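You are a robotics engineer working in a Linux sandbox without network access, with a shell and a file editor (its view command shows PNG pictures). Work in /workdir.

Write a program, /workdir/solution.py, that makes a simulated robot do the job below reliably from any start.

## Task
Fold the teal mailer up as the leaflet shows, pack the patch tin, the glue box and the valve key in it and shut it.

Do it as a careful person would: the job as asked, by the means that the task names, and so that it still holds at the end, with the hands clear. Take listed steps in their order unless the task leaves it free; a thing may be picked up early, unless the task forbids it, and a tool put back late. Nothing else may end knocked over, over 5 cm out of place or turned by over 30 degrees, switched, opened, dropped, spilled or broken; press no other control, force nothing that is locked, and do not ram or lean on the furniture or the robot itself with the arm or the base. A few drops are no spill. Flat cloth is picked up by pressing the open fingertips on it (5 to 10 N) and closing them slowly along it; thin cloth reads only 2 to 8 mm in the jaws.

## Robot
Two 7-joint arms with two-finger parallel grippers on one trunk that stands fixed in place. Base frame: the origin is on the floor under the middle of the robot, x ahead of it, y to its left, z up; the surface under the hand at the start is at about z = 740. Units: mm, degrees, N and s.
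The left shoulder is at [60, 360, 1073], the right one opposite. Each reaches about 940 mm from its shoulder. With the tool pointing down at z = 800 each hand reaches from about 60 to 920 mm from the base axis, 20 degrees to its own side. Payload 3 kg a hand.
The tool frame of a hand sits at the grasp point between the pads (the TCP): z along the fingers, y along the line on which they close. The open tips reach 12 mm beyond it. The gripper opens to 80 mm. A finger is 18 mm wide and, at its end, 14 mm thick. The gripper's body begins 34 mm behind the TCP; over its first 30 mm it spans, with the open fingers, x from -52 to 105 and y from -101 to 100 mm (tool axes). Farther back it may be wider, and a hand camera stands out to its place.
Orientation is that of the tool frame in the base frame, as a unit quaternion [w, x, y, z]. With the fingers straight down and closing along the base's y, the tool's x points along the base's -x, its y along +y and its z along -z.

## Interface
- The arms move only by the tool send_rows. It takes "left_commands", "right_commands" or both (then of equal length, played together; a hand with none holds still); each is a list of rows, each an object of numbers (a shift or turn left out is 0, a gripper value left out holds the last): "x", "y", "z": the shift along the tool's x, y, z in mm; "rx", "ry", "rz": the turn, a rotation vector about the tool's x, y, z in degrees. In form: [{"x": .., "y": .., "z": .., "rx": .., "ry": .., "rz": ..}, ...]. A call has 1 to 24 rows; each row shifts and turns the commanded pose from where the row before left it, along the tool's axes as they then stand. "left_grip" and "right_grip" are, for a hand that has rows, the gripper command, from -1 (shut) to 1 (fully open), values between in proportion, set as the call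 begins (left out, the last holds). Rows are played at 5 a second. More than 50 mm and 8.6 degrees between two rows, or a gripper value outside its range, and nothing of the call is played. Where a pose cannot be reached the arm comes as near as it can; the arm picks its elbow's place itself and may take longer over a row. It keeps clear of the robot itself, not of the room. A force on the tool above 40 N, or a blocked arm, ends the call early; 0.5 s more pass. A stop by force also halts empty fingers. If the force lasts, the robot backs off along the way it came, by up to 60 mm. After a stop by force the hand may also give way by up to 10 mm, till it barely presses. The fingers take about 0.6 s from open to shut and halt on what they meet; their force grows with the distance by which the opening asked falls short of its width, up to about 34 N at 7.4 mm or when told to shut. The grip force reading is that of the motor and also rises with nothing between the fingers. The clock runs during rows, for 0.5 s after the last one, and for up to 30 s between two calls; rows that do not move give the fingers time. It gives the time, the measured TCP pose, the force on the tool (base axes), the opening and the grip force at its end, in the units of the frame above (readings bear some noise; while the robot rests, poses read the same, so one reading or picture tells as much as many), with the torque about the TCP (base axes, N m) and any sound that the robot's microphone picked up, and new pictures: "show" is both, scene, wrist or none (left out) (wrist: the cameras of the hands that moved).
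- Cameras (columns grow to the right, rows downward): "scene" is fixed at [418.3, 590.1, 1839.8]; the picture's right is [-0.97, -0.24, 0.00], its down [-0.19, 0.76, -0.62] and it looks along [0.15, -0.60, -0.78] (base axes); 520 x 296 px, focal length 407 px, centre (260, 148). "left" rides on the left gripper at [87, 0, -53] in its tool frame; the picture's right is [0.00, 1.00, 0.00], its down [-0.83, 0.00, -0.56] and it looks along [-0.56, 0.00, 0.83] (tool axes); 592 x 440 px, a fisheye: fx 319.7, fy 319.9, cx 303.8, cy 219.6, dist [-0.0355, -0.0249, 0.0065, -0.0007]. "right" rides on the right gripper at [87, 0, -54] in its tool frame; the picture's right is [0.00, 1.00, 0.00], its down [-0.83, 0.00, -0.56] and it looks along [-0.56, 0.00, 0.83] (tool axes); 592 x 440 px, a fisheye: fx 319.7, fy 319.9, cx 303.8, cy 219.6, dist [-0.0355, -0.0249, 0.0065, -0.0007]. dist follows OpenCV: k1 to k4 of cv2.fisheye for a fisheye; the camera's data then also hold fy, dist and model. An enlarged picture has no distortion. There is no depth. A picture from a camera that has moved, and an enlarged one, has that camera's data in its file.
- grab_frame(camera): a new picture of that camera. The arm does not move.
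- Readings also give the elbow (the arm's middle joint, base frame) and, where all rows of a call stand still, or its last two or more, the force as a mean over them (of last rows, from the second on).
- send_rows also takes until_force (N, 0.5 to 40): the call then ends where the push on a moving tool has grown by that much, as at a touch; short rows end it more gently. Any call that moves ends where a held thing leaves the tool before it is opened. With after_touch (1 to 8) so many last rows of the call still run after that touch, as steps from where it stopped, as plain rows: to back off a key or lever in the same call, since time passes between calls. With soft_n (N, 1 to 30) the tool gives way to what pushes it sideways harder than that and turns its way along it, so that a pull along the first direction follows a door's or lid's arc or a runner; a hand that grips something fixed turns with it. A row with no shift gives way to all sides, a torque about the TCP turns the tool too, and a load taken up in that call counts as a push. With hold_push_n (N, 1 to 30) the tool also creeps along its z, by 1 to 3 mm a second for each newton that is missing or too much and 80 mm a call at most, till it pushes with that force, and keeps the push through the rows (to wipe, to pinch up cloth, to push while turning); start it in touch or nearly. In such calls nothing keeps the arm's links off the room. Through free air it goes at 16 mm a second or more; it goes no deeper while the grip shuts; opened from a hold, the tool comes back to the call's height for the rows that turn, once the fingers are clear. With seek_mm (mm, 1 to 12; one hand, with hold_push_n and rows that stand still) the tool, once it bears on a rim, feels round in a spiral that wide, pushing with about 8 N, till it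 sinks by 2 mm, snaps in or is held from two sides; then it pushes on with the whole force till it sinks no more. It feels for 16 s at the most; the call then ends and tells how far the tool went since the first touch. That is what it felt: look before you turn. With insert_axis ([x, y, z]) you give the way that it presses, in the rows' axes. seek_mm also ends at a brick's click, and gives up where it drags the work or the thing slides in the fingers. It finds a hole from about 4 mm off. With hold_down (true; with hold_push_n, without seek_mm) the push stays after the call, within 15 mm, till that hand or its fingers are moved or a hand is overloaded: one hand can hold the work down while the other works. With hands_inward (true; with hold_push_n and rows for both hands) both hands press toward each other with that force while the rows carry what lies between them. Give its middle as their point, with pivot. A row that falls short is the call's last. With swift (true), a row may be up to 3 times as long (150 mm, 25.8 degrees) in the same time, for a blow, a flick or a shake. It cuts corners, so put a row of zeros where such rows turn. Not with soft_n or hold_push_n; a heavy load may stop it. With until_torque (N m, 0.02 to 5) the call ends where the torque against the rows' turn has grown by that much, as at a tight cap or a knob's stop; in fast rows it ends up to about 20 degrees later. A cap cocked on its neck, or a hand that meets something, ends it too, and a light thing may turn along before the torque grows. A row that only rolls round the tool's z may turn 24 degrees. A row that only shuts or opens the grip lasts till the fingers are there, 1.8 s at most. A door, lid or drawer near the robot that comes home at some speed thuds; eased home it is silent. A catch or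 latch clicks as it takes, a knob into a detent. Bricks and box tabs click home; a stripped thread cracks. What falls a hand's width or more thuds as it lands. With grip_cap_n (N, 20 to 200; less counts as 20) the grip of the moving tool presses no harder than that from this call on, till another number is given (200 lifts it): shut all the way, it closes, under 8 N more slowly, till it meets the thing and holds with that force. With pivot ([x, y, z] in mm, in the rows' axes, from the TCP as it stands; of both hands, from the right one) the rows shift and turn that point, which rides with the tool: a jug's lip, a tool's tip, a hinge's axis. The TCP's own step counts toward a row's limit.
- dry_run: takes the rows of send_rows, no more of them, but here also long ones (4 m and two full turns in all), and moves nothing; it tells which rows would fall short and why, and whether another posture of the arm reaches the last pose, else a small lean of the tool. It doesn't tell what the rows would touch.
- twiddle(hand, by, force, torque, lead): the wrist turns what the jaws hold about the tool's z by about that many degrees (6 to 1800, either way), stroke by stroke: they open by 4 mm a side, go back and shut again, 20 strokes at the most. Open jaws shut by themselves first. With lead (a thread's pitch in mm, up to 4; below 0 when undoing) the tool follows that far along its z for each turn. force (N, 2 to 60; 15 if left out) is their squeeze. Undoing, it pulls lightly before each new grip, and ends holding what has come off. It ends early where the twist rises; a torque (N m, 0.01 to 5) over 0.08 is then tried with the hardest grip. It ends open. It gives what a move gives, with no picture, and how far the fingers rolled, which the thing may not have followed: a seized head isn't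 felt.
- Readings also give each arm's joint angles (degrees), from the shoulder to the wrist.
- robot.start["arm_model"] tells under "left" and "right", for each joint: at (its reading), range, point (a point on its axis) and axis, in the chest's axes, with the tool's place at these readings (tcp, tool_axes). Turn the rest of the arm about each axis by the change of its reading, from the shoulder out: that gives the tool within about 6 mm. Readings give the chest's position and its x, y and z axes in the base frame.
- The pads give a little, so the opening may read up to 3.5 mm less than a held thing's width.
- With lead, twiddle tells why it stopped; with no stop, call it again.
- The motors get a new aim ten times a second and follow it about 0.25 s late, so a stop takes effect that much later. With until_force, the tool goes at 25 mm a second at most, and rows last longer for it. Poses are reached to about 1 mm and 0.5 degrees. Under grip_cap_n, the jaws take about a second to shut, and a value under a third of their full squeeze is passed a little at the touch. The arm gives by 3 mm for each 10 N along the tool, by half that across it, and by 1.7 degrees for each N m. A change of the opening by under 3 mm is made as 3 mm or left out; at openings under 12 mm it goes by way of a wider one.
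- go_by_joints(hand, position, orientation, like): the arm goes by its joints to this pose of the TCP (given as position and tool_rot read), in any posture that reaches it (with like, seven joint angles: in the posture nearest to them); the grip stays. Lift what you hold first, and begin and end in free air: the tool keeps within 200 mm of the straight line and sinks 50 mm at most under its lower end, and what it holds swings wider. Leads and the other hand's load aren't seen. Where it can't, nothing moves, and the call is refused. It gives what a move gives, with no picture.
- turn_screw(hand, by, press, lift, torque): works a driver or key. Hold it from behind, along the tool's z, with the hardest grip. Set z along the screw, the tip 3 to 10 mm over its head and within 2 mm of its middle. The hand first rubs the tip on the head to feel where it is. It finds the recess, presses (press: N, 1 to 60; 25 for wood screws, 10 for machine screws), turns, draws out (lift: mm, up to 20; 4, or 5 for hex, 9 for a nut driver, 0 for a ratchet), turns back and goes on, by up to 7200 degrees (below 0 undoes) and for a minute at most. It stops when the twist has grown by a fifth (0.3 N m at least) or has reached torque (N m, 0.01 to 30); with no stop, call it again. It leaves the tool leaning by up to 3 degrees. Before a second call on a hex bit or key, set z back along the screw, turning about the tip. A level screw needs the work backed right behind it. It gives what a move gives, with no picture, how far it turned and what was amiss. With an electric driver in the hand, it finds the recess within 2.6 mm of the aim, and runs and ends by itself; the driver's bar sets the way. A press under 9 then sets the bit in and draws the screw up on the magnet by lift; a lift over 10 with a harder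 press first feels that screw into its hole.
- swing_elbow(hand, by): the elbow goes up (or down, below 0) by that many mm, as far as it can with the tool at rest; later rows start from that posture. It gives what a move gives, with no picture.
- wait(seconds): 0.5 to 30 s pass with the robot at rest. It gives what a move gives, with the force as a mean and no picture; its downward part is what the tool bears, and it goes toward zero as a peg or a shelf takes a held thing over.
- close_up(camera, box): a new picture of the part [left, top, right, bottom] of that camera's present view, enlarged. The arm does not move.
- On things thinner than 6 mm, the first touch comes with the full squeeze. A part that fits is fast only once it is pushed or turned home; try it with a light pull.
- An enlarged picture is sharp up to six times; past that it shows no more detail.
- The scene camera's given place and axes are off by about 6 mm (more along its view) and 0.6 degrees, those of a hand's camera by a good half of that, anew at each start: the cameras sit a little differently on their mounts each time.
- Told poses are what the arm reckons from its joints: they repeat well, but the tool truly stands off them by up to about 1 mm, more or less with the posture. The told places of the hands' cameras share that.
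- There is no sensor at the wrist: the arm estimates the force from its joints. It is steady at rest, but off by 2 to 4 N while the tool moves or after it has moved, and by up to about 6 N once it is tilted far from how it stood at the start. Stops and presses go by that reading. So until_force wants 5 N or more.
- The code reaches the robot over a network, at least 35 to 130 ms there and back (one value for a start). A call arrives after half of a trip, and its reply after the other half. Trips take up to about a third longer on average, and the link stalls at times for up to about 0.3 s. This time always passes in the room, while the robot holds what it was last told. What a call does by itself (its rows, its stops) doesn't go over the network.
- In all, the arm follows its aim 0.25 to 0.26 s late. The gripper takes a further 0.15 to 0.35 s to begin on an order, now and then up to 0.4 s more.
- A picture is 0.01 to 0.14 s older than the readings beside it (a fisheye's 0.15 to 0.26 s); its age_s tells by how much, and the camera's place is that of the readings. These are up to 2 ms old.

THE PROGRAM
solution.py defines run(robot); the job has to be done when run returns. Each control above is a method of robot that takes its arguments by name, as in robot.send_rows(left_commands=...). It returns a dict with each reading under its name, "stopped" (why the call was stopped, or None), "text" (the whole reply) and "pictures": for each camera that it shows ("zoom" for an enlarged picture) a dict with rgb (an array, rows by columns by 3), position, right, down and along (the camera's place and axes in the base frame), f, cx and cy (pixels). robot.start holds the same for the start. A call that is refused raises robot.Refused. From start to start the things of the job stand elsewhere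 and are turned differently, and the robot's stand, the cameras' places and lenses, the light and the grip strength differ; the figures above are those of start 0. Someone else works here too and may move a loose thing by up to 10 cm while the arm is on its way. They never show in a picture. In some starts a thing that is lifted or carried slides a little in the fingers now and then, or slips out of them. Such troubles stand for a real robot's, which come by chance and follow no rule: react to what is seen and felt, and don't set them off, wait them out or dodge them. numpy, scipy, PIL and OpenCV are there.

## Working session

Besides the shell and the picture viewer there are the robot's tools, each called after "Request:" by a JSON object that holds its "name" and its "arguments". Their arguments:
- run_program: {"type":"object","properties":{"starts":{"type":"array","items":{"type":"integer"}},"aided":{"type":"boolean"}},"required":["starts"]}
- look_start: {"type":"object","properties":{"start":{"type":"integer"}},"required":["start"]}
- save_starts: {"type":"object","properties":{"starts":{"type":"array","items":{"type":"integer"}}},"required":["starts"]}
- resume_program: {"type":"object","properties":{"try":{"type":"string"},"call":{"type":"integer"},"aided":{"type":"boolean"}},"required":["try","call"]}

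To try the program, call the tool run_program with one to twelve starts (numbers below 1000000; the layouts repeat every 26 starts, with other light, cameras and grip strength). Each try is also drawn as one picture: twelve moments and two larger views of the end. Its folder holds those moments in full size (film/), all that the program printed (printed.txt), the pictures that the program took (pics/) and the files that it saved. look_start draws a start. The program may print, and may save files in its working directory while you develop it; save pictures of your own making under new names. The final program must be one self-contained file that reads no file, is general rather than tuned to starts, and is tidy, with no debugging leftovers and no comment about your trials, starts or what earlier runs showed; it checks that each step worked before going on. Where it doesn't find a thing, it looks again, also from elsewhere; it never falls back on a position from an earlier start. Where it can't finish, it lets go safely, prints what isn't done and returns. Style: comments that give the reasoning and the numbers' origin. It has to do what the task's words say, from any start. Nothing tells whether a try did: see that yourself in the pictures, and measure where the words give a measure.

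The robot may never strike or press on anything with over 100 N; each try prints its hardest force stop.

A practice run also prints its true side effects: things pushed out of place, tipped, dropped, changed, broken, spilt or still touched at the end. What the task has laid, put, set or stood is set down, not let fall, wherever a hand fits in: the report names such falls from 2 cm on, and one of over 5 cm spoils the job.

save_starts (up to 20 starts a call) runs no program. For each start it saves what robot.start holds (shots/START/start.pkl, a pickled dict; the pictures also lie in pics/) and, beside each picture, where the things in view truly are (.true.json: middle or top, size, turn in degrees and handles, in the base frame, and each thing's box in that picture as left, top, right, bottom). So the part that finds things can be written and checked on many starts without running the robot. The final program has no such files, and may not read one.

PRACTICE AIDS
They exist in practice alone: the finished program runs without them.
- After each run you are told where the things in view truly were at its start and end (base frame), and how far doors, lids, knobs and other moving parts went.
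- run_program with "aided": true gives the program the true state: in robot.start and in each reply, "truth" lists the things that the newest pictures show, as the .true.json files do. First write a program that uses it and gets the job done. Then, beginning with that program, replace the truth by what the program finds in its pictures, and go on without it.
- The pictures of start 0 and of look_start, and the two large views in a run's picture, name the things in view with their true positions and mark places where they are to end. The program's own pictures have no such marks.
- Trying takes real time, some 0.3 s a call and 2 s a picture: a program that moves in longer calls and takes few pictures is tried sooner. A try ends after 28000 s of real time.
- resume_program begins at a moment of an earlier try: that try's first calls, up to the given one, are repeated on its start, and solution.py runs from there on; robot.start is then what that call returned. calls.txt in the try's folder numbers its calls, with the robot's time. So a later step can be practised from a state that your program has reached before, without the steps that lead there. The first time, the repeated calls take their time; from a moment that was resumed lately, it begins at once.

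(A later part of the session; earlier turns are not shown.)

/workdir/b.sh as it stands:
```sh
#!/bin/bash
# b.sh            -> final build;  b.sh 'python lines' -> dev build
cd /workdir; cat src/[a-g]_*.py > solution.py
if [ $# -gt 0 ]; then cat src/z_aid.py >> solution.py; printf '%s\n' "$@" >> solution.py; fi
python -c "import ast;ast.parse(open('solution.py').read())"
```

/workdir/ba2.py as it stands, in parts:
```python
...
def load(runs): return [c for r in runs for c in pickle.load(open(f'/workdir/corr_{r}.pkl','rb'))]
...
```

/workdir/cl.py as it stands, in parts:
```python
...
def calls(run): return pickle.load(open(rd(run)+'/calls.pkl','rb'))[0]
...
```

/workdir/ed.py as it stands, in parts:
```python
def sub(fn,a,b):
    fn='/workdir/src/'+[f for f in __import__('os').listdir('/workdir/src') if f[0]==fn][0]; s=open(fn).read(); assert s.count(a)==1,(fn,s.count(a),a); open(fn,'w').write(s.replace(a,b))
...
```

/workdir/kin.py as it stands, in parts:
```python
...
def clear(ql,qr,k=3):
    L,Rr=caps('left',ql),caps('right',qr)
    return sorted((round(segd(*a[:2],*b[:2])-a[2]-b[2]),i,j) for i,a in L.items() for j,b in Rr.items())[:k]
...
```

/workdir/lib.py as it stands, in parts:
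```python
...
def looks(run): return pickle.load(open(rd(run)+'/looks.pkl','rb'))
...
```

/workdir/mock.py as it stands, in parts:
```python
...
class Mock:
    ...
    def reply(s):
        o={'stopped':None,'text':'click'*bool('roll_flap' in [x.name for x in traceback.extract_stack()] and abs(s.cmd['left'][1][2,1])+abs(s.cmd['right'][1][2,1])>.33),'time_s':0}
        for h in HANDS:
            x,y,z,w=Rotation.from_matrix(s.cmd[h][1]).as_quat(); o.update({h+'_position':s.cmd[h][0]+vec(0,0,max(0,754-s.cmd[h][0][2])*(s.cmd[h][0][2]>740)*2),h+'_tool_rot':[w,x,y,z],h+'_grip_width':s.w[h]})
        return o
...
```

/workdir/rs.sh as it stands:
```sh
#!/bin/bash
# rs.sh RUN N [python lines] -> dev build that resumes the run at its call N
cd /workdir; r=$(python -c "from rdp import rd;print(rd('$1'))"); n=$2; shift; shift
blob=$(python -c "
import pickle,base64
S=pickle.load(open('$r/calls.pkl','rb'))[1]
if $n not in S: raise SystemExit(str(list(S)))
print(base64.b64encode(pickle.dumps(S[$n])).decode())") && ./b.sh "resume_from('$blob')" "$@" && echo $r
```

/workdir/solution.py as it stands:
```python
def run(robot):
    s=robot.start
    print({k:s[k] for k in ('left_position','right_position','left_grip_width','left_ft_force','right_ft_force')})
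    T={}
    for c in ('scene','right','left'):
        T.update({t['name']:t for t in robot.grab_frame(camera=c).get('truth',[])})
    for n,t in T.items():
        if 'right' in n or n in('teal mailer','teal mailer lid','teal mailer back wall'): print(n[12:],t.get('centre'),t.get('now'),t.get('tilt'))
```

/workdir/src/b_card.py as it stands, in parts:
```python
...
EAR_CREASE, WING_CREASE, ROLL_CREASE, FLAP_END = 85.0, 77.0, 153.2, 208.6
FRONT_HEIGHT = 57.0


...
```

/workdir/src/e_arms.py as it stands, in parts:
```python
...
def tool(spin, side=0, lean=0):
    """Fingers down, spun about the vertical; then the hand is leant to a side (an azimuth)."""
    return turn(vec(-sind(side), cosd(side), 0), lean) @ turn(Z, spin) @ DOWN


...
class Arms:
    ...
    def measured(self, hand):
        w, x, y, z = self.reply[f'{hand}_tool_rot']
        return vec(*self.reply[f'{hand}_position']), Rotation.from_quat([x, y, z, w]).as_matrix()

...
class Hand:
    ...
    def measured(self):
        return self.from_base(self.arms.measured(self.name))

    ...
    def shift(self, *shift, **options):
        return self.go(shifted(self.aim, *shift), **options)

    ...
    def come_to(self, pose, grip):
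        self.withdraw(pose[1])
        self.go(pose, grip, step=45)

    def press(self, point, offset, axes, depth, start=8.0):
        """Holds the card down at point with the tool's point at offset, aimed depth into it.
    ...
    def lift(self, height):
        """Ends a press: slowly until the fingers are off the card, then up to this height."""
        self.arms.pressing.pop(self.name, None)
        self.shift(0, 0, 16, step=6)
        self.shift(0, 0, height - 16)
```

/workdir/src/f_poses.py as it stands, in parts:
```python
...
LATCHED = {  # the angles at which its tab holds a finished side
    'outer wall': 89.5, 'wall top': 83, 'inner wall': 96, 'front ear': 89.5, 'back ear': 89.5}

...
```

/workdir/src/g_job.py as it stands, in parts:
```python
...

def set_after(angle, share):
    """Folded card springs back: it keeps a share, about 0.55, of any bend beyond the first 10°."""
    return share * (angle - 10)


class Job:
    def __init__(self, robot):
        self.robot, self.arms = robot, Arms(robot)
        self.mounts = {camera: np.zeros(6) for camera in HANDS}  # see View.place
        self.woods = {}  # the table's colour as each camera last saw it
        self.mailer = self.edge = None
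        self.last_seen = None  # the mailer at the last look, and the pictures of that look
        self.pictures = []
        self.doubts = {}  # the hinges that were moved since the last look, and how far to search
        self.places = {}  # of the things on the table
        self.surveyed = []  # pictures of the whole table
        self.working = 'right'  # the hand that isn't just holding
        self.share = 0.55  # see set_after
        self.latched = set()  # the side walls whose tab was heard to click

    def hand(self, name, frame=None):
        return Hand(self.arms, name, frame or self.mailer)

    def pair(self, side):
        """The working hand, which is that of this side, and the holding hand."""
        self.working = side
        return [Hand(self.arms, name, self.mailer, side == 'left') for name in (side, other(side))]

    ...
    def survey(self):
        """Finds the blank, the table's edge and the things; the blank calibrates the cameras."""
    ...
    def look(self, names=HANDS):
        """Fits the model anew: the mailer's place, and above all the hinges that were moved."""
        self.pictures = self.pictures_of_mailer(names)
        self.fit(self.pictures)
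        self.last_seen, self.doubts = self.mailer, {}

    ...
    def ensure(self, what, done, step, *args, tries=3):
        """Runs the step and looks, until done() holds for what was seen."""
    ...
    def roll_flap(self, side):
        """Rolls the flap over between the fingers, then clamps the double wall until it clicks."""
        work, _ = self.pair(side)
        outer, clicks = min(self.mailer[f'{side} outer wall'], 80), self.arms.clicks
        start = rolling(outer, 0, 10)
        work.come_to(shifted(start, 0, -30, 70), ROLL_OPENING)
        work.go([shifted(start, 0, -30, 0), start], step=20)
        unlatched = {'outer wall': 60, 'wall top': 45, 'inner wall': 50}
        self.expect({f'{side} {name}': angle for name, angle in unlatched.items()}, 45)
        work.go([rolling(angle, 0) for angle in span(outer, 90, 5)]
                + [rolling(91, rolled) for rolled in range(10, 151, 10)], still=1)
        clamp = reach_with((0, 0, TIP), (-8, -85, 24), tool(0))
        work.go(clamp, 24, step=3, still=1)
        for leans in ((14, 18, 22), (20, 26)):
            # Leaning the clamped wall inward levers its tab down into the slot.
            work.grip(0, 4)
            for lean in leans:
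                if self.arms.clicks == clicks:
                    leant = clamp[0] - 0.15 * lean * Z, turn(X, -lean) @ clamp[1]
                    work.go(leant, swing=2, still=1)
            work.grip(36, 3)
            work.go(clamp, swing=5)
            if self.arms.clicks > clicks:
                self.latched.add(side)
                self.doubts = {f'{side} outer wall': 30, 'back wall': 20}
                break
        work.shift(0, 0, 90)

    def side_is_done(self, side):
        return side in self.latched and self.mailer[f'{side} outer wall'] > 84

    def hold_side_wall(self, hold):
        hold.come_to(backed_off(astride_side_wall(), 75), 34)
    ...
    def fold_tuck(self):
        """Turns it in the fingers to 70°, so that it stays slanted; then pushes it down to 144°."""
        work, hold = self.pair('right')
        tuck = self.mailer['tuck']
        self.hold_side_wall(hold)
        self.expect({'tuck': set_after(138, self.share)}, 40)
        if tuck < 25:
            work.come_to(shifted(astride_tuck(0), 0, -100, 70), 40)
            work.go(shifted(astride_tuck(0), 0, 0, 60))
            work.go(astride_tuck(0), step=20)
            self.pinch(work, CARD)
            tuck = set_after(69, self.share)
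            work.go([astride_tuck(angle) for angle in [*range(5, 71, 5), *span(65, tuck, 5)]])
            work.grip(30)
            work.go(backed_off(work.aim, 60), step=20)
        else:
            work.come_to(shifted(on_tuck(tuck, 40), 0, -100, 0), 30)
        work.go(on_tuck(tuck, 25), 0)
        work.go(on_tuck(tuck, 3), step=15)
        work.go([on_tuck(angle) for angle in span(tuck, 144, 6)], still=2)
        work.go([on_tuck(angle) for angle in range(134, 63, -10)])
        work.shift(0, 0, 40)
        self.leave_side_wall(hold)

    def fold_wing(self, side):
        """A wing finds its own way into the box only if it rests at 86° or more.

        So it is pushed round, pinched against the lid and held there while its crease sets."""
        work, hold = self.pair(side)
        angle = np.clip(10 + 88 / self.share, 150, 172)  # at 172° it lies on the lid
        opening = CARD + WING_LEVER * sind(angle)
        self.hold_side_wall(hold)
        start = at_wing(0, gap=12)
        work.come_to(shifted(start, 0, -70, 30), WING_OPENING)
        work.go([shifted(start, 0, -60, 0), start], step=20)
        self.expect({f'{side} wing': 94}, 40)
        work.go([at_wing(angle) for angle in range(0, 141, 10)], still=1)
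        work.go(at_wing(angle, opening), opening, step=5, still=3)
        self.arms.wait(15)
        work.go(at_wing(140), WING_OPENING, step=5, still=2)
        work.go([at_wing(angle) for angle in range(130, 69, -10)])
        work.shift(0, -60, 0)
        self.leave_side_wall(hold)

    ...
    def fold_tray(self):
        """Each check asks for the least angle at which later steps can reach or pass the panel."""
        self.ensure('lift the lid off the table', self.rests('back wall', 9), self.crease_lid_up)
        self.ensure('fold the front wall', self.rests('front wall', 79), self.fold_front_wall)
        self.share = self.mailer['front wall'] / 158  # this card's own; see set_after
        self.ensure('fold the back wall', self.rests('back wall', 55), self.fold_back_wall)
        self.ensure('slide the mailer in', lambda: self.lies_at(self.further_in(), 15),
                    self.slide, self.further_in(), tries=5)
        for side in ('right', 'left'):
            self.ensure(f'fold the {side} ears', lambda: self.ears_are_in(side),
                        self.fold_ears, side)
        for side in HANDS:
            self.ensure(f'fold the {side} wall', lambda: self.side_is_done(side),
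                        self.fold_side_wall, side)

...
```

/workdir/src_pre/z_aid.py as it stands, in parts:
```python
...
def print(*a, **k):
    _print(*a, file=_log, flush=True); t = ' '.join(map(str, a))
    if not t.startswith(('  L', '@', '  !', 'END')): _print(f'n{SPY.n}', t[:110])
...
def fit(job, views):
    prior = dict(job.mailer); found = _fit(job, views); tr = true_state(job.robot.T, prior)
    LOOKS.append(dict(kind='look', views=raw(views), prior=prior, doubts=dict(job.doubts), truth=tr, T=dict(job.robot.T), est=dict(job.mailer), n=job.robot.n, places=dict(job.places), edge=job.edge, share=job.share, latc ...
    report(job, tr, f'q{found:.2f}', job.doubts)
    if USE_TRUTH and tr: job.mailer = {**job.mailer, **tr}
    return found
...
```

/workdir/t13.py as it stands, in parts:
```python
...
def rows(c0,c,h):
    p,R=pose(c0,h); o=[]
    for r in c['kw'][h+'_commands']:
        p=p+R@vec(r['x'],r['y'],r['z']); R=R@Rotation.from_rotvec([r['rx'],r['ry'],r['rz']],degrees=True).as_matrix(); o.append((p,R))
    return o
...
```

Request:
{"name": "resume_program", "arguments": {"try": "075_start45", "call": 336, "aided": true}}

```text
start 45: the program ran to its end; ended at 687 s after 3 calls; force stops 1, the hardest at 40 N; side effects: rk box lid is still touched; rk box flap is still touched; picture: runs/076_start45/film.png
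truly, at the start (base frame, mm): teal mailer middle [465.0, -114.0, 742.0], turned -124.0 degrees; patch tin middle [541.0, 251.0, 748.0], turned 120.0 degrees; teal mailer inside top [468.0, -117.0, 743.0], turned -124.0 degrees; glue box middle [412.0, -436.0, 748.0], turned -118.0 degrees; valve key middle [647.0, -468.0, 748.0], turned -46.0 degrees; teal mailer left front ear middle [458.0, 19.0, 742.0], turned to 0.0 degrees (shut 90.0, open 0.0); teal mailer left wall top middle [547.0, 10.0, 742.0], turned to -0.0 degrees (shut 90.0, open 0.0); teal mailer left outer wall middle [529.0, -17.0, 742.0], turned to 0.0 degrees (shut 90.0, open 0.0); teal mailer left inner wall middle [565.0, 37.0, 742.0], turned to -0.0 degrees (shut 90.0, open 0.0); teal mailer right lid wing middle [544.0, -284.0, 741.0], turned to 0.0 degrees (shut 90.0, open 0.0); teal mailer front wall middle [398.0, -70.0, 741.0], turned to -0.0 degrees (shut 90.0, open 0.0); teal mailer right back ear middle [471.0, -248.0, 741.0], turned to -0.0 degrees (shut 90.0, open 0.0); teal mailer left back ear middle [590.0, -69.0, 742.0], turned to -0.0 degrees (shut 90.0, open 0.0); teal mailer right inner wall middle [364.0, -266.0, 742.0], turned to -0.0 degrees (shut 90.0, open 0.0); teal mailer right wall top middle [382.0, -239.0, 742.0], turned to -0.0 degrees (shut 90.0, open 0.0); teal mailer right outer wall middle [400.0, -212.0, 742.0], turned to 0.0 degrees (shut 90.0, open 0.0)
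truly, at the end (base frame, mm): teal mailer middle [578.0, 28.0, 742.0], turned -87.0 degrees; patch tin middle [541.0, 395.0, 748.0], turned 121.0 degrees; teal mailer inside top [582.0, 28.0, 743.0], turned -87.0 degrees; glue box middle [412.0, -436.0, 748.0], turned -118.0 degrees; valve key middle [647.0, -468.0, 748.0], turned -46.0 degrees; teal mailer left lid wing middle [625.0, 128.0, 850.0], turned to 1.2 degrees (shut 90.0, open 0.0); teal mailer tuck flap middle [629.0, 30.0, 925.0], turned to 0.1 degrees (shut 90.0, open 0.0); teal mailer lid middle [630.0, 30.0, 850.0], turned to 1.0 degrees (shut 90.0, open 0.0); teal mailer right inner wall middle [586.0, -153.0, 742.0], turned to 0.3 degrees (shut 90.0, open 0.0); teal mailer left wall top middle [574.0, 113.0, 800.0], turned to 85.1 degrees (shut 90.0, open 0.0); teal mailer left back ear middle [603.0, 114.0, 769.0], turned to 89.4 degrees (shut 90.0, open 0.0); teal mailer right wall top middle [585.0, -122.0, 742.0], turned to 0.8 degrees (shut 90.0, open 0.0); teal mailer left inner wall middle [574.0, 109.0, 772.0], turned to 94.2 degrees (shut 90.0, open 0.0); teal mailer left outer wall middle [573.0, 116.0, 771.0], turned to 89.5 degrees (shut 90.0, open 0.0); teal mailer back wall middle [630.0, 30.0, 771.0], turned to 89.2 degrees (shut 90.0, open 0.0); teal mailer left front ear middle [544.0, 111.0, 770.0], turned to 89.4 degrees (shut 90.0, open 0.0)
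truly, parts that move: teal mailer left front ear turns from 90 (shut) to 0 (open) degrees: 0 at the start, -51.6 to 172 on the way, 89.4 at the end; teal mailer left wall top turns from 90 (shut) to 0 (open) degrees: -0 at the start, -0.1 to 97 on the way, 85.1 at the end; teal mailer left outer wall turns from 90 (shut) to 0 (open) degrees: 0 at the start, 0 to 90.4 on the way, 89.5 at the end; teal mailer left inner wall turns from 90 (shut) to 0 (open) degrees: -0 at the start, -0 to 94.4 on the way, 94.2 at the end; teal mailer right lid wing turns from 90 (shut) to 0 (open) degrees: 0 at the start, -0.3 to 1.4 on the way, 1.3 at the end; teal mailer front wall turns from 90 (shut) to 0 (open) degrees: -0 at the start, -0 to 152.8 on the way, 88.6 at the end; teal mailer right back ear turns from 90 (shut) to 0 (open) degrees: -0 at the start, -1.2 to 74.3 on the way, 74.1 at the end; teal mailer left back ear turns from 90 (shut) to 0 (open) degrees: -0 at the start, -5.5 to 90 on the way, 89.4 at the end
{'left_position': [625.8, 100.3, 902.6], 'right_position': [547.3, -249.1, 774.2], 'left_grip_width': 2.8, 'left_ft_force': [-1.0, -1.1, -2.1], 'right_ft_force': [-0.9, 0.7, -0.8]}
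 [578.0, 28.0, 742.0] None 0
lid [630.0, 30.0, 850.0] 1.0 None
right inner wall [586.0, -153.0, 742.0] 0.3 None
right wall top [585.0, -122.0, 742.0] 0.8 None
back wall [630.0, 30.0, 771.0] 89.2 None
```

```bash
cd /workdir && cp final_v1.py solution.py && python - <<'E'
import pickle,glob
for d in sorted(glob.glob('runs/073_*'))[:8]:
    L=[l for l in pickle.load(open(d+'/looks.pkl','rb')) if l['kind']=='look']
    for s in('left','right'):
        print(d[-2:],s[0],*[f"{l['T'][f'teal mailer {s} wall top']['now']:.0f}" for l in L if l['T'].get(f'teal mailer {s} wall top',{}).get('now',0)>40],end='  |  ')
    print()
E
```

```text
14 l 84 84 84 84 84 84 83 83 83 83  |  14 r 82 82 82 82 82 82 82 82  |  
16 l 86 86 86 86 86 86 86 85 85 85 85  |  16 r 83 83 83 83 83 83 83 82 82  |  
17 l 84 84 84 84 84 84 83 82 82 82  |  17 r 84 84 84 84 84 84 83 83  |  
18 l 83 83 83 83 83 83 82 82 82 82  |  18 r 82 82 82 82 82 82 82 82  |  
19 l 86 86 86 86 86 86 86 86 85 84 84 84  |  19 r 88 88 88 88 88 88 88 88 87 87  |  
20 l 83 83 83 83 83 83 81 80 80 80  |  20 r 83 83 83 83 83 83 82 82  |  
21 l 84 84 84 84 84 84 83 82 82 82  |  21 r 83 83 83 83 83 83 82 82  |  
22 l 79 79 79 79 79 79 79 78 78 78  |  22 r 80 80 80 80 80 80 80 80  |  
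```

```bash
cd /workdir && rm -rf src_v1 && cp -r src src_v1 && python - <<'E'
from ed import *
sub('g', '''def set_after(angle, share):
    """Folded card springs back: it keeps a share, about 0.55, of any bend beyond the first 10°."""
    return share * (angle - 10)
''', '''def set_after(angle):
    """Folded card springs back: it keeps about 0.55 of any bend beyond the first 10°.

    Held bent for some seconds, it keeps 0.63."""
    return 0.55 * (angle - 10)
''')
sub('g', "        self.share = 0.55  # see set_after\n", "")
sub('g', "set_after(138, self.share)", "set_after(138)")
sub('g', "set_after(69, self.share)", "set_after(69)")
sub('g', "        self.share = self.mailer['front wall'] / 158  # this card's own; see set_after\n", "")
sub('g', '''        So it is pushed round, pinched against the lid and held there while its crease sets."""
        work, hold = self.pair(side)
        angle = np.clip(10 + 88 / self.share, 150, 172)  # at 172° it lies on the lid
''', '''        So it is pushed round, pinched towards the lid and held there while its crease sets: at
        157°, to rest near 94°. If that was too little, it is pinched flat on the lid, at 172°."""
        work, hold = self.pair(side)
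        angle = 157 if self.mailer[f'{side} wing'] < 45 else 172
''')
sub('g', '''                self.doubts = {f'{side} outer wall': 30, 'back wall': 20}
                break
        work.shift(0, 0, 90)
''', '''                self.doubts = {f'{side} outer wall': 30, 'back wall': 20}
                break
        work.shift(0, 0, 50)
        if side in self.latched:
            # The tab takes while the wall's top still slopes; the inner finger presses it level.
            work.press((-8, -83, WALL_HEIGHT), (0, (36 + FINGER_Y) / 2, TIP), tool(0), 5)
        work.lift(50)
''')
sub('b', "FRONT_HEIGHT = 57.0\n", "FRONT_HEIGHT, WALL_HEIGHT = 57.0, 61.0  # from the front crease; a side wall's from the table\n")
sub('f', "'wall top': 83, 'inner wall': 96,", "'wall top': 88, 'inner wall': 91,")
s=open('src/z_aid.py').read().replace(" share=job.share,",""); open('src/z_aid.py','w').write(s)
sub('g', '''            self.ensure(f'fold the {side} wall', lambda: self.side_is_done(side),
                        self.fold_side_wall, side)''', '''            self.ensure(f'fold the {side} wall', lambda: self.side_is_done(side),
                        self.fold_side_wall, side, tries=4)''')
E
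grep -n "share" src/g_job.py; ./b.sh 'USE_TRUTH=False'
```

```text
(no output)
```

Request:
{"name": "run_program", "arguments": {"starts": [48,40], "aided": true}}

```text
start 48: the program ran to its end; ended at 1114 s after 574 calls; force stops 2, the hardest at 40 N; side effects: none; picture: runs/077_start48/film.png
truly, at the start (base frame, mm): teal mailer middle [562.0, 71.0, 742.0], turned -92.0 degrees; patch tin middle [455.0, 262.0, 748.0], turned 148.0 degrees; teal mailer inside top [566.0, 71.0, 743.0], turned -92.0 degrees; glue box middle [666.0, -201.0, 748.0], turned 167.0 degrees; valve key middle [481.0, -334.0, 748.0], turned 63.0 degrees; teal mailer left outer wall middle [566.0, 188.0, 742.0], turned to 0.0 degrees (shut 90.0, open 0.0); teal mailer left wall top middle [567.0, 221.0, 742.0], turned to -0.0 degrees (shut 90.0, open 0.0); teal mailer left front ear middle [487.0, 181.0, 742.0], turned to 0.0 degrees (shut 90.0, open 0.0); teal mailer left inner wall middle [568.0, 252.0, 742.0], turned to -0.0 degrees (shut 90.0, open 0.0); teal mailer left back ear middle [645.0, 176.0, 741.0], turned to 0.0 degrees (shut 90.0, open 0.0); teal mailer front wall middle [482.0, 74.0, 742.0], turned to -0.0 degrees (shut 90.0, open 0.0); teal mailer back wall middle [643.0, 68.0, 741.0], turned to -0.0 degrees (shut 90.0, open 0.0); teal mailer left lid wing middle [725.0, 164.0, 741.0], turned to 0.0 degrees (shut 90.0, open 0.0); teal mailer lid middle [721.0, 66.0, 741.0], turned to 0.0 degrees (shut 90.0, open 0.0); teal mailer right front ear middle [479.0, -34.0, 742.0], turned to 0.0 degrees (shut 90.0, open 0.0); teal mailer right outer wall middle [558.0, -46.0, 742.0], turned to 0.0 degrees (shut 90.0, open 0.0)
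truly, at the end (base frame, mm): teal mailer right wall top middle [561.0, -83.0, 800.0], turned to 84.7 degrees (shut 90.0, open 0.0); teal mailer left wall top middle [561.0, 88.0, 800.0], turned to 80.5 degrees (shut 90.0, open 0.0); teal mailer right outer wall middle [561.0, -86.0, 771.0], turned to 89.5 degrees (shut 90.0, open 0.0); teal mailer left outer wall middle [561.0, 91.0, 771.0], turned to 89.6 degrees (shut 90.0, open 0.0); teal mailer right inner wall middle [561.0, -79.0, 772.0], turned to 94.6 degrees (shut 90.0, open 0.0); teal mailer left inner wall middle [561.0, 84.0, 772.0], turned to 98.7 degrees (shut 90.0, open 0.0); teal mailer left lid wing middle [562.0, 78.0, 776.0], turned to 94.8 degrees (shut 90.0, open 0.0); teal mailer lid middle [561.0, 2.0, 797.0], turned to 91.3 degrees (shut 90.0, open 0.0); teal mailer front wall middle [509.0, 3.0, 770.0], turned to 89.1 degrees (shut 90.0, open 0.0); teal mailer tuck flap middle [512.0, 3.0, 769.0], turned to 88.2 degrees (shut 90.0, open 0.0); teal mailer back wall middle [612.0, 2.0, 771.0], turned to 91.3 degrees (shut 90.0, open 0.0)
truly, parts that move: teal mailer left outer wall turns from 90 (shut) to 0 (open) degrees: 0 at the start, 0 to 90.4 on the way, 89.6 at the end; teal mailer left wall top turns from 90 (shut) to 0 (open) degrees: -0 at the start, -0.1 to 97.7 on the way, 80.5 at the end; teal mailer left front ear turns from 90 (shut) to 0 (open) degrees: 0 at the start, -28.1 to 172 on the way, 89.4 at the end; teal mailer left inner wall turns from 90 (shut) to 0 (open) degrees: -0 at the start, -0 to 111.2 on the way, 98.7 at the end; teal mailer left back ear turns from 90 (shut) to 0 (open) degrees: 0 at the start, -6 to 90 on the way, 89.5 at the end; teal mailer front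 wall turns from 90 (shut) to 0 (open) degrees: -0 at the start, -0 to 147 on the way, 89.1 at the end; teal mailer back wall turns from 90 (shut) to 0 (open) degrees: -0 at the start, -0 to 91.3 on the way, 91.3 at the end; teal mailer left lid wing turns from 90 (shut) to 0 (open) degrees: 0 at the start, 0 to 158.3 on the way, 94.8 at the end
n574 The mailer is folded, packed and shut.

start 40: the program ran to its end; ended at 1276 s after 654 calls; force stops 6, the hardest at 103 N; side effects: none; picture: runs/077_start40/film.png
truly, at the start (base frame, mm): teal mailer middle [580.0, -56.0, 742.0], turned -116.0 degrees; patch tin middle [461.0, 148.0, 748.0], turned -58.0 degrees; teal mailer inside top [584.0, -58.0, 743.0], turned -116.0 degrees; glue box middle [438.0, -360.0, 748.0], turned 147.0 degrees; valve key middle [661.0, -338.0, 748.0], turned -146.0 degrees; teal mailer left inner wall middle [661.0, 106.0, 742.0], turned to -0.0 degrees (shut 90.0, open 0.0); teal mailer left wall top middle [647.0, 78.0, 742.0], turned to -0.0 degrees (shut 90.0, open 0.0); teal mailer left outer wall middle [632.0, 49.0, 742.0], turned to 0.0 degrees (shut 90.0, open 0.0); teal mailer left front ear middle [557.0, 75.0, 742.0], turned to 0.0 degrees (shut 90.0, open 0.0); teal mailer left back ear middle [699.0, 5.0, 741.0], turned to 0.0 degrees (shut 90.0, open 0.0); teal mailer right inner wall middle [500.0, -219.0, 742.0], turned to -0.0 degrees (shut 90.0, open 0.0); teal mailer right wall top middle [514.0, -191.0, 742.0], turned to -0.0 degrees (shut 90.0, open 0.0); teal mailer right back ear middle [604.0, -188.0, 741.0], turned to -0.0 degrees (shut 90.0, open 0.0); teal mailer right lid wing middle [680.0, -215.0, 741.0], turned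 to 0.0 degrees (shut 90.0, open 0.0); teal mailer right outer wall middle [528.0, -162.0, 742.0], turned to 0.0 degrees (shut 90.0, open 0.0); teal mailer left lid wing middle [767.0, -39.0, 741.0], turned to 0.0 degrees (shut 90.0, open 0.0)
truly, at the end (base frame, mm): teal mailer right wall top middle [575.0, -80.0, 800.0], turned to 85.6 degrees (shut 90.0, open 0.0); teal mailer left wall top middle [566.0, 90.0, 800.0], turned to 82.1 degrees (shut 90.0, open 0.0); teal mailer right outer wall middle [575.0, -83.0, 771.0], turned to 89.5 degrees (shut 90.0, open 0.0); teal mailer left outer wall middle [566.0, 94.0, 771.0], turned to 89.6 degrees (shut 90.0, open 0.0); teal mailer right inner wall middle [574.0, -76.0, 772.0], turned to 93.7 degrees (shut 90.0, open 0.0); teal mailer left inner wall middle [567.0, 87.0, 772.0], turned to 97.2 degrees (shut 90.0, open 0.0); teal mailer left lid wing middle [568.0, 81.0, 776.0], turned to 94.3 degrees (shut 90.0, open 0.0); teal mailer lid middle [571.0, 5.0, 797.0], turned to 91.3 degrees (shut 90.0, open 0.0); teal mailer front wall middle [519.0, 3.0, 770.0], turned to 89.1 degrees (shut 90.0, open 0.0); teal mailer tuck flap middle [522.0, 3.0, 769.0], turned to 88.2 degrees (shut 90.0, open 0.0); teal mailer back wall middle [621.0, 8.0, 771.0], turned to 91.3 degrees (shut 90.0, open 0.0)
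truly, parts that move: teal mailer left inner wall turns from 90 (shut) to 0 (open) degrees: -0 at the start, -0 to 110.2 on the way, 97.2 at the end; teal mailer left wall top turns from 90 (shut) to 0 (open) degrees: -0 at the start, -0.1 to 97.1 on the way, 82.1 at the end; teal mailer left outer wall turns from 90 (shut) to 0 (open) degrees: 0 at the start, 0 to 90.4 on the way, 89.6 at the end; teal mailer left front ear turns from 90 (shut) to 0 (open) degrees: 0 at the start, -53.3 to 172 on the way, 89.4 at the end; teal mailer left back ear turns from 90 (shut) to 0 (open) degrees: 0 at the start, -5.3 to 90 on the way, 89.5 at the end; teal mailer right inner wall turns from 90 (shut) to 0 (open) degrees: -0 at the start, -0 to 110.1 on the way, 93.7 at the end; teal mailer right wall top turns from 90 (shut) to 0 (open) degrees: -0 at the start, -0 to 99.4 on the way, 85.6 at the end; teal mailer right back ear turns from 90 (shut) to 0 (open) degrees: -0 at the start, -1.1 to 90 on the way, 89.4 at the end
n79 While trying to set the patch tin aside: the fingers closed to 0.0 mm
n107 While trying to set the patch tin aside: stopped in row 4 (left hand): the held thing left the tool; the comma
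n654 The mailer is folded, packed and shut.
```

```bash
cd /workdir && grep -n "  ! \|^@\|While" runs/077_start40/log.txt | cut -c1-200 | head -50; grep -n "  ! " runs/077_start48/log.txt | cut -c1-160
```

```text
5:@ move glue box n31 58s
6:@ take glue box n31 58s
10:@ move valve key n53 98s
11:@ take valve key n53 98s
15:@ move patch tin n73 129s
16:@ take patch tin n73 129s
18:While trying to set the patch tin aside: the fingers closed to 0.0 mm
21:@ move patch tin n99 163s
22:@ take patch tin n99 163s
24:  ! 107 move:1740 stopped in row 4 (left hand): the held thing left the tool
25:While trying to set the patch tin aside: stopped in row 4 (left hand): the held thing left the tool; the commanded pose is now the measured one
28:@ move patch tin n129 202s
29:@ take patch tin n129 202s
34:@ slide  n157 243s
36:@ slide  n174 277s
38:@ slide  n189 307s
39:  ! 194 slide:1314 stopped in row 11 (left hand): passed its limit at 40 N
41:@ crease_lid_up  n205 338s
43:@ fold_front_wall  n227 389s
45:@ fold_back_wall  n251 449s
47:@ slide  n280 517s
48:  ! 285 slide:1314 stopped in row 7 (left hand): passed its limit at 40 N
49:  ! 286 slide:1314 stopped in row 3 (left hand): passed its limit at 103 N
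50:  ! 287 slide:1314 stopped in row 13 (left hand): passed its limit at 40 N
51:  ! 288 slide:1314 stopped in row 10 (left hand): passed its limit at 40 N
52:  ! 289 slide:1314 stopped in row 7 (left hand): passed its limit at 40 N
54:@ slide  n301 558s
56:@ slide  n318 592s
58:@ fold_ears right n333 622s
60:@ fold_ears left n369 692s
62:@ fold_side_wall left n405 764s
64:@ roll_flap left n424 808s
65:  ! 432 roll_flap:1503 heard: click
67:@ fold_side_wall right n449 855s
69:@ roll_flap right n468 895s
70:  ! 476 roll_flap:1503 heard: click
73:@ pack glue box n493 944s
74:@ take glue box n493 944s
80:@ pack valve key n516 983s
81:@ take valve key n516 983s
87:@ pack patch tin n539 1020s
88:@ take patch tin n539 1020s
93:@ fold_tuck  n562 1057s
95:@ fold_wing right n590 1113s
97:@ fold_wing left n614 1181s
102:@ shut_lid  n638 1244s
103:  ! 645 shut_lid:1610 stopped in row 5 (right hand): the held thing left the tool
34:  ! 225 slide:1314 stopped in row 4 (left hand): passed its limit at 40 N
35:  ! 226 slide:1314 stopped in row 14 (left hand): passed its limit at 40 N
46:  ! 352 roll_flap:1503 heard: click
51:  ! 396 roll_flap:1503 heard: click
84:  ! 565 shut_lid:1610 stopped in row 5 (right hand): the held thing left the tool
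```

```bash
cd /workdir && python - <<'E'
import pickle,numpy as np,glob
np.set_printoptions(precision=1,suppress=True,linewidth=220)
C=pickle.load(open('runs/077_start40/calls.pkl','rb'))[0]
for c in C:
    if 283<=c['n']<=291 and c['k']=='send_rows':
        r=c['kw']['left_commands']
        print(c['n'],c['time_s'],np.array(c['left_position']),'F',np.array(c['left_ft_force']),'T',np.array(c['left_ft_torque']),c['odd'][:330])
        print('    ',len(r),[(round(x['x'],1),round(x['y'],1),round(x['z'],1),round(x['rz'],1)) for x in r[:5]])
E
sed -n 46,56p runs/077_start40/log.txt | grep "  L" | cut -c1-150
python - <<'E'
import pickle,numpy as np,glob,collections
# all force stops by place, over the dev runs with logs
cnt=collections.Counter(); tot=collections.Counter()
import re
for d in sorted(glob.glob('/workdir/runs/06[4-9]_*')+glob.glob('/workdir/runs/07*_*')):
    try: C=pickle.load(open(d+'/calls.pkl','rb'))[0]
    except Exception: continue
    for c in C:
        m=re.search(r'limit at (\d+) N',c['odd'])
        if m: cnt[(c['at'][-1][0],c['at'][-2][0] if c['at'][-1][0]=='press' else '',int(m[1]))]+=1
    tot['runs']+=1
print(tot,sorted(cnt.items()))
E
```

```text
283 526.1 [424.5  39.2 761.6] F [ 1.  -0.1 -1.2] T [-0.1  0.1 -0.1] 
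     7 [(-0.0, -0.0, 13.1, 0.0), (0.0, 0.0, 13.1, 0.0), (-0.0, -0.0, 13.1, 0.0), (0.0, 0.0, 13.1, 0.0), (-0.0, -0.0, 13.1, 0.0)]
284 528.7 [424.7  38.8 755.3] F [-0.6  3.4  9.7] T [-0.1  0.3 -0. ] 
     10 [(0.0, 0.0, 3.0, 0.0), (0.0, 0.0, 2.0, 0.0), (0.0, 0.0, 1.0, 0.0), (0.0, 0.0, 0.0, 0.0), (0.0, 0.0, 1.0, 0.0)]
285 530.6 [468.7  26.9 755.6] F [-0.5  0.2  1.3] T [-0.   0.1 -0.1] stopped in row 7 (left hand): the force on the tool passed its limit at 40 N (the readings are from after the stop); the commanded pose is now the measured one
     20 [(-8.5, -2.3, 0.0, -0.0), (-8.5, -2.3, 0.0, -0.0), (-8.5, -2.3, 0.0, -0.0), (-8.5, -2.3, 0.0, -0.0), (-8.5, -2.3, 0.0, -0.0)]
286 531.8 [471.7  25.9 755.7] F [-0.2  0.6 -0.5] T [-0.  -0.2 -0.2] stopped in row 3 (left hand): the force on the tool passed its limit at 103 N (the readings are from after the stop); the commanded pose is now the measured one
     19 [(-1.4, -0.2, 1.0, -0.0), (-1.4, -0.2, 1.0, -0.0), (-1.4, -0.2, 1.0, -0.0), (-1.4, -0.2, 1.0, -0.0), (-1.4, -0.2, 1.0, -0.0)]
287 534.9 [526.1  11.5 755.7] F [ 1.2 -0.3 -0.2] T [ 0.1  0.1 -0. ] stopped in row 13 (left hand): the force on the tool passed its limit at 40 N (the readings are from after the stop); the commanded pose is now the measured one
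     19 [(0.1, 0.3, 1.0, -0.0), (0.1, 0.3, 1.0, -0.0), (-1.4, -0.2, 1.0, -0.0), (-1.4, -0.2, 1.0, -0.0), (-1.4, -0.2, 1.0, -0.0)]
288 537.3 [553.4   2.8 755.4] F [0.4 1.1 1.5] T [-0.   0.1 -0.2] stopped in row 10 (left hand): the force on the tool passed its limit at 40 N (the readings are from after the stop); the commanded pose is now the measured one
     13 [(-1.6, -0.3, 0.8, 0.0), (-1.6, -0.3, 0.8, 0.0), (-1.6, -0.3, 0.8, 0.0), (-1.6, -0.3, 0.8, 0.0), (-1.6, -0.3, 0.8, 0.0)]
289 539.2 [562.9   1.6 755.7] F [0.5 0.2 1.6] T [ 0.1 -0.  -0.1] stopped in row 7 (left hand): the force on the tool passed its limit at 40 N (the readings are from after the stop); the commanded pose is now the measured one
     9 [(-1.5, 0.0, 0.9, -0.0), (-1.5, 0.0, 0.9, -0.0), (-1.5, 0.0, 0.9, -0.0), (-1.5, 0.0, 0.9, -0.0), (-1.5, 0.0, 0.9, -0.0)]
290 541.4 [586.3  -5.1 755.5] F [-5.9 -0.4 13. ] T [ 0.1 -0.  -0.2] 
     8 [(-1.4, -0.2, 1.0, -0.0), (-1.4, -0.2, 1.0, -0.0), (-1.4, -0.2, 1.0, -0.0), (-1.4, -0.2, 1.0, -0.0), (-1.4, -0.2, 1.0, -0.0)]
291 542.8 [586.4  -5.8 763.5] F [ 0.9  2.1 -0.9] T [-0.1  0.1 -0.2] 
     4 [(0.1, -0.3, -3.2, 0.0), (0.1, -0.3, -3.2, 0.0), (0.1, -0.3, -3.2, 0.0), (0.1, -0.3, -3.2, 0.0)]
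  L25 n280 q0.93 (433,39,0) err [-0.3  0.3 -0.1] tip=0(+1) lid=1(+1) B~68
  L26 n301 q0.92 (549,28,21) err [-0.1  0.3 -0.2] 
  L27 n318 q0.95 (584,11,8) err [ 0.2  0.5 -0.1] 
Counter({'runs': 39}) [(('fold_back_wall', '', 40), 7), (('fold_back_wall', '', 54), 1), (('fold_front_wall', '', 40), 1), (('move', '', 40), 1), (('press', 'fold_back_wall', 40), 1), (('shut_lid', '', 46), 1), (('slide', '', 40), 40), (('slide', '', 103), 1)]
```

```bash
cd /workdir && cat > t34.py <<'E'
import pickle,numpy as np,glob,re,collections
from scipy.spatial.transform import Rotation as R
stops=[]; rows=collections.Counter()
for d in sorted(glob.glob('/workdir/runs/06[4-9]_*')+glob.glob('/workdir/runs/07*_*')):
    try: C=pickle.load(open(d+'/calls.pkl','rb'))[0]
    except Exception: continue
    prev=False; up=False
    for i,c in enumerate(C):
        if c['at'][-1][0]=='fold_back_wall': up=True
        if c['k']!='send_rows' or c['at'][-1][0]!='slide': prev=False; continue
        r=c['kw']['left_commands']
        if abs(r[0]['z'])>2.5 and abs(r[0]['x'])<1: continue
        w,x,y,z=c['left_tool_rot']; M=R.from_quat([x,y,z,w]).as_matrix()
        m=re.search(r'row (\d+).*limit at (\d+) N',c['odd']); n=int(m[1]) if m else len(r)
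        def az(k): v=M@[r[k]['x'],r[k]['y'],0]; return np.degrees(np.arctan2(v[1],v[0]))
        for k in range(n):
            if np.hypot(r[k]['x'],r[k]['y'])>3: rows[(up,int(round(az(k)/45))*45%360)]+=1
        if m: k=max(0,n-2); stops.append((up,prev,int(round(az(k))),n,int(m[2]),d[-11:]))
        prev=bool(m)
print(sorted(rows.items()))
for up in (False,True): print('walls up',up,[(s[2],s[3],'R' if s[1] else '') for s in stops if s[0]==up])
E
python t34.py; grep -l "hold_push_n" *.py runs/*/solution.py 2>/dev/null | head; grep -h "limit at [5-9][0-9]\|limit at 4[1-9]" runs/06*/log.txt | cut -c1-120; grep -l "limit at 54" runs/06*/log.txt
```

```text
[((False, 0), 58), ((False, 45), 92), ((False, 90), 252), ((False, 135), 354), ((False, 180), 199), ((False, 225), 145), ((False, 270), 51), ((False, 315), 52), ((True, 0), 386), ((True, 45), 12), ((True, 90), 12), ((True, 135), 8), ((True, 180), 11), ((True, 225), 14), ((True, 270), 12), ((True, 315), 26)]
walls up False [(96, 2, ''), (69, 15, ''), (7, 13, ''), (59, 17, ''), (22, 12, ''), (66, 8, ''), (-9, 11, ''), (19, 12, ''), (-9, 11, '')]
walls up True [(-11, 13, ''), (-12, 4, 'R'), (-5, 3, ''), (-88, 8, ''), (-6, 10, ''), (-5, 6, 'R'), (-7, 9, ''), (-10, 4, ''), (-11, 5, 'R'), (-10, 10, 'R'), (-13, 2, ''), (-12, 3, 'R'), (-12, 4, 'R'), (-12, 4, 'R'), (-12, 4, 'R'), (-13, 12, 'R'), (-15, 6, ''), (-3, 3, ''), (-12, 3, ''), (-14, 5, ''), (-14, 5, 'R'), (-14, 8, 'R'), (-3, 10, ''), (-15, 7, ''), (-9, 3, 'R'), (-15, 13, 'R'), (-15, 10, 'R'), (-15, 7, 'R'), (-10, 4, ''), (-10, 14, 'R')]
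dev.py
runs/008_start7/solution.py
runs/009_start7/solution.py
runs/010_start7/solution.py
runs/011_start7/solution.py
runs/012_start7/solution.py
runs/013_start7/solution.py
runs/014_start7/solution.py
runs/015_start7/solution.py
runs/016_start7/solution.py
  ! 160 fold_back_wall:1301 stopped in row 4 (right hand): passed its limit at 54 N
  ! 522 shut_lid:1502 stopped in row 8 (right hand): passed its limit at 46 N
shut the lid: stopped in row 8 (right hand): the force on the tool passed its limit at 46 N (the readings are from after
runs/067_start2/log.txt
```

```bash
cd /workdir && cat > pr1.py <<'E'
def main(robot):
    job=Job(robot); job.survey(); job.arms.aims=dict(RESUME['aims']); STEP[0]=999
    global print
    def series(tag,side,lean,depth,step,n=8,way=(100,0),grip=80):
        m=job.mailer; hand=job.hand('left',{**m,'yaw':0.}); axes=tool(0,side,lean)
        off=(FINGER_X*np.sign(lean)*(1 if side==BACK else -1)*SGN,0,TIP)
        hand.come_to((vec(0,0,110),axes),grip); hand.press((0,0,CARD),off,axes,depth,start=6); job.arms.pressing.clear()
        p0=hand.aim[0].copy(); f0=job.arms.reply['left_ft_force'][2]; z=p0[2]; stops=[]; F=[]
        a=vec(445-m['x'],30-m['y'],0)+p0*[1,1,1]; 
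        for k in range(2*n):
            goal=a+vec(*way,0)*(1-k%2)
            for _ in range(4):
                try: hand.go((goal,axes),step=step,retries=0,still=1); F.append(job.arms.reply['left_ft_force'][2]); break
                except Trouble as t:
                    stops.append(('+-'[k%2])+re.search(r'at (\d+) N',str(t))[1]); p=hand.measured[0]
                    hand.go([(vec(p[0],p[1],z+h),axes) for h in (depth+1,depth,depth,depth-1,depth/2,0)],still=1,retries=2)
            if len(stops)>=4: break
        hand.go((hand.measured[0]+8*Z,hand.aim[1]),step=4); hand.lift(110)
        job.mailer={**m,'x':445.,'y':30.}; job.doubts.update(x=110,y=60,yaw=40); job.look()
        _print(tag,'F0',f0,'F+',np.mean(F[::2]).round(0),'F-',np.mean(F[1::2]).round(0),'strokes',k+1,'stops',stops,[round(job.mailer[k]) for k in BASE])
    for s in SERIES: series(*s)
SGN=1 if (tool(0,BACK,10)@X)[2]<0 else -1
print=lambda *a,**k:_print(*a,file=_log,flush=True)
E
./rs.sh 77.40 205 "$(cat pr1.py)" "SERIES=[('back10',BACK,10,4.5,9),('back20',BACK,20,4.5,9),('light',BACK,0,2.6,9),('slow',BACK,0,4.5,4,5),('back5',BACK,5,4.5,9),('back10 y',BACK,10,4.5,9,8,(0,-80))]"
```

```text
/workdir/runs/077_start40
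```

Request:
{"name": "resume_program", "arguments": {"try": "077_start40", "call": 205, "aided": true}}

```text
start 40: the program ran to its end; ended at 765 s after 192 calls; force stops 17, the hardest at 40 N; side effects: none; picture: runs/078_start40/film.png
truly, at the start (base frame, mm): teal mailer middle [580.0, -56.0, 742.0], turned -116.0 degrees; patch tin middle [461.0, 148.0, 748.0], turned -58.0 degrees; teal mailer inside top [584.0, -58.0, 743.0], turned -116.0 degrees; glue box middle [438.0, -360.0, 748.0], turned 147.0 degrees; valve key middle [661.0, -338.0, 748.0], turned -146.0 degrees; teal mailer left inner wall middle [661.0, 106.0, 742.0], turned to -0.0 degrees (shut 90.0, open 0.0); teal mailer left wall top middle [647.0, 78.0, 742.0], turned to -0.0 degrees (shut 90.0, open 0.0); teal mailer left outer wall middle [632.0, 49.0, 742.0], turned to 0.0 degrees (shut 90.0, open 0.0); teal mailer left front ear middle [557.0, 75.0, 742.0], turned to 0.0 degrees (shut 90.0, open 0.0); teal mailer left back ear middle [699.0, 5.0, 741.0], turned to 0.0 degrees (shut 90.0, open 0.0); teal mailer right inner wall middle [500.0, -219.0, 742.0], turned to -0.0 degrees (shut 90.0, open 0.0); teal mailer right wall top middle [514.0, -191.0, 742.0], turned to -0.0 degrees (shut 90.0, open 0.0); teal mailer right back ear middle [604.0, -188.0, 741.0], turned to -0.0 degrees (shut 90.0, open 0.0); teal mailer right lid wing middle [680.0, -215.0, 741.0], turned to 0.0 degrees (shut 90.0, open 0.0); teal mailer right outer wall middle [528.0, -162.0, 742.0], turned to 0.0 degrees (shut 90.0, open 0.0); teal mailer left lid wing middle [767.0, -39.0, 741.0], turned to 0.0 degrees (shut 90.0, open 0.0)
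truly, at the end (base frame, mm): teal mailer middle [477.0, 40.0, 742.0], turned -71.0 degrees; patch tin middle [409.0, 345.0, 748.0], turned -83.0 degrees; teal mailer inside top [480.0, 42.0, 743.0], turned -71.0 degrees; glue box middle [421.0, -451.0, 748.0], turned 147.0 degrees; valve key middle [680.0, -410.0, 748.0], turned -146.0 degrees; teal mailer left inner wall middle [417.0, 211.0, 742.0], turned to -0.0 degrees (shut 90.0, open 0.0); teal mailer right inner wall middle [536.0, -131.0, 742.0], turned to -0.0 degrees (shut 90.0, open 0.0); teal mailer left wall top middle [427.0, 182.0, 742.0], turned to 0.0 degrees (shut 90.0, open 0.0); teal mailer left back ear middle [516.0, 168.0, 742.0], turned to 0.1 degrees (shut 90.0, open 0.0); teal mailer right wall top middle [526.0, -101.0, 742.0], turned to 0.0 degrees (shut 90.0, open 0.0); teal mailer left lid wing middle [595.0, 186.0, 742.0], turned to 0.0 degrees (shut 90.0, open 0.0); teal mailer left outer wall middle [438.0, 151.0, 742.0], turned to 0.0 degrees (shut 90.0, open 0.0); teal mailer right front ear middle [437.0, -87.0, 742.0], turned to 0.1 degrees (shut 90.0, open 0.0); teal mailer right outer wall middle [515.0, -71.0, 742.0], turned to 0.0 degrees (shut 90.0, open 0.0); teal mailer left front ear middle [367.0, 116.0, 742.0], turned to 0.1 degrees (shut 90.0, open 0.0); teal mailer right back ear middle [587.0, -35.0, 742.0], turned to 0.1 degrees (shut 90.0, open 0.0)
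truly, parts that move: teal mailer left inner wall turns from 90 (shut) to 0 (open) degrees: -0 at the start, -0 to -0 on the way, -0 at the end; teal mailer left wall top turns from 90 (shut) to 0 (open) degrees: -0 at the start, -0 to -0 on the way, 0 at the end; teal mailer left outer wall turns from 90 (shut) to 0 (open) degrees: 0 at the start, 0 to 0.1 on the way, 0 at the end; teal mailer left front ear turns from 90 (shut) to 0 (open) degrees: 0 at the start, 0 to 0.1 on the way, 0.1 at the end; teal mailer left back ear turns from 90 (shut) to 0 (open) degrees: 0 at the start, 0 to 0.1 on the way, 0.1 at the end; teal mailer right inner wall turns from 90 (shut) to 0 (open) degrees: -0 at the start, -0 to -0 on the way, -0 at the end; teal mailer right wall top turns from 90 (shut) to 0 (open) degrees: -0 at the start, -0 to -0 on the way, 0 at the end; teal mailer right back ear turns from 90 (shut) to 0 (open) degrees: -0 at the start, -0 to 0.1 on the way, 0.1 at the end
back10 F0 12.6 F+ 13.0 F- 11.0 strokes 16 stops ['+40', '+40', '+40'] [481, 18, 10]
back20 F0 14.2 F+ 12.0 F- 11.0 strokes 16 stops ['+40'] [481, 16, 18]
light F0 5.7 F+ 10.0 F- 8.0 strokes 12 stops ['-40', '+40', '+40', '-40'] [449, 6, 26]
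slow F0 8.8 F+ 12.0 F- 10.0 strokes 6 stops ['-40', '-40', '+40', '-40'] [447, 10, 27]
back5 F0 10.7 F+ 13.0 F- 10.0 strokes 5 stops ['+40', '+40', '+40', '+40'] [529, 15, 30]
back10 y F0 9.0 F+ 12.0 F- 11.0 strokes 16 stops [] [476, 40, 19]
```

```bash
cd /workdir && sed -i 's/way=(100,0),grip=80):/way=(100,0),grip=80,spin=0):/; s/axes=tool(0,side,lean)/axes=tool(spin,side,lean)/' pr1.py && ./rs.sh 77.40 205 "$(cat pr1.py)" "SERIES=[('spin90',BACK,0,4.5,9,8,(100,0),66,-90),('spin90 slow',BACK,0,4.5,4,4,(100,0),66,-90),('y slow',BACK,0,4.5,4,4,(0,-80)),('fast16',BACK,0,4.5,16,12),('fast25',BACK,0,4.5,25,12),('shut',BACK,0,4.5,9,8,(100,0),0),('spin180',BACK,0,4.5,9,8,(100,0),80,-180)]"
```

```text
/workdir/runs/077_start40
```

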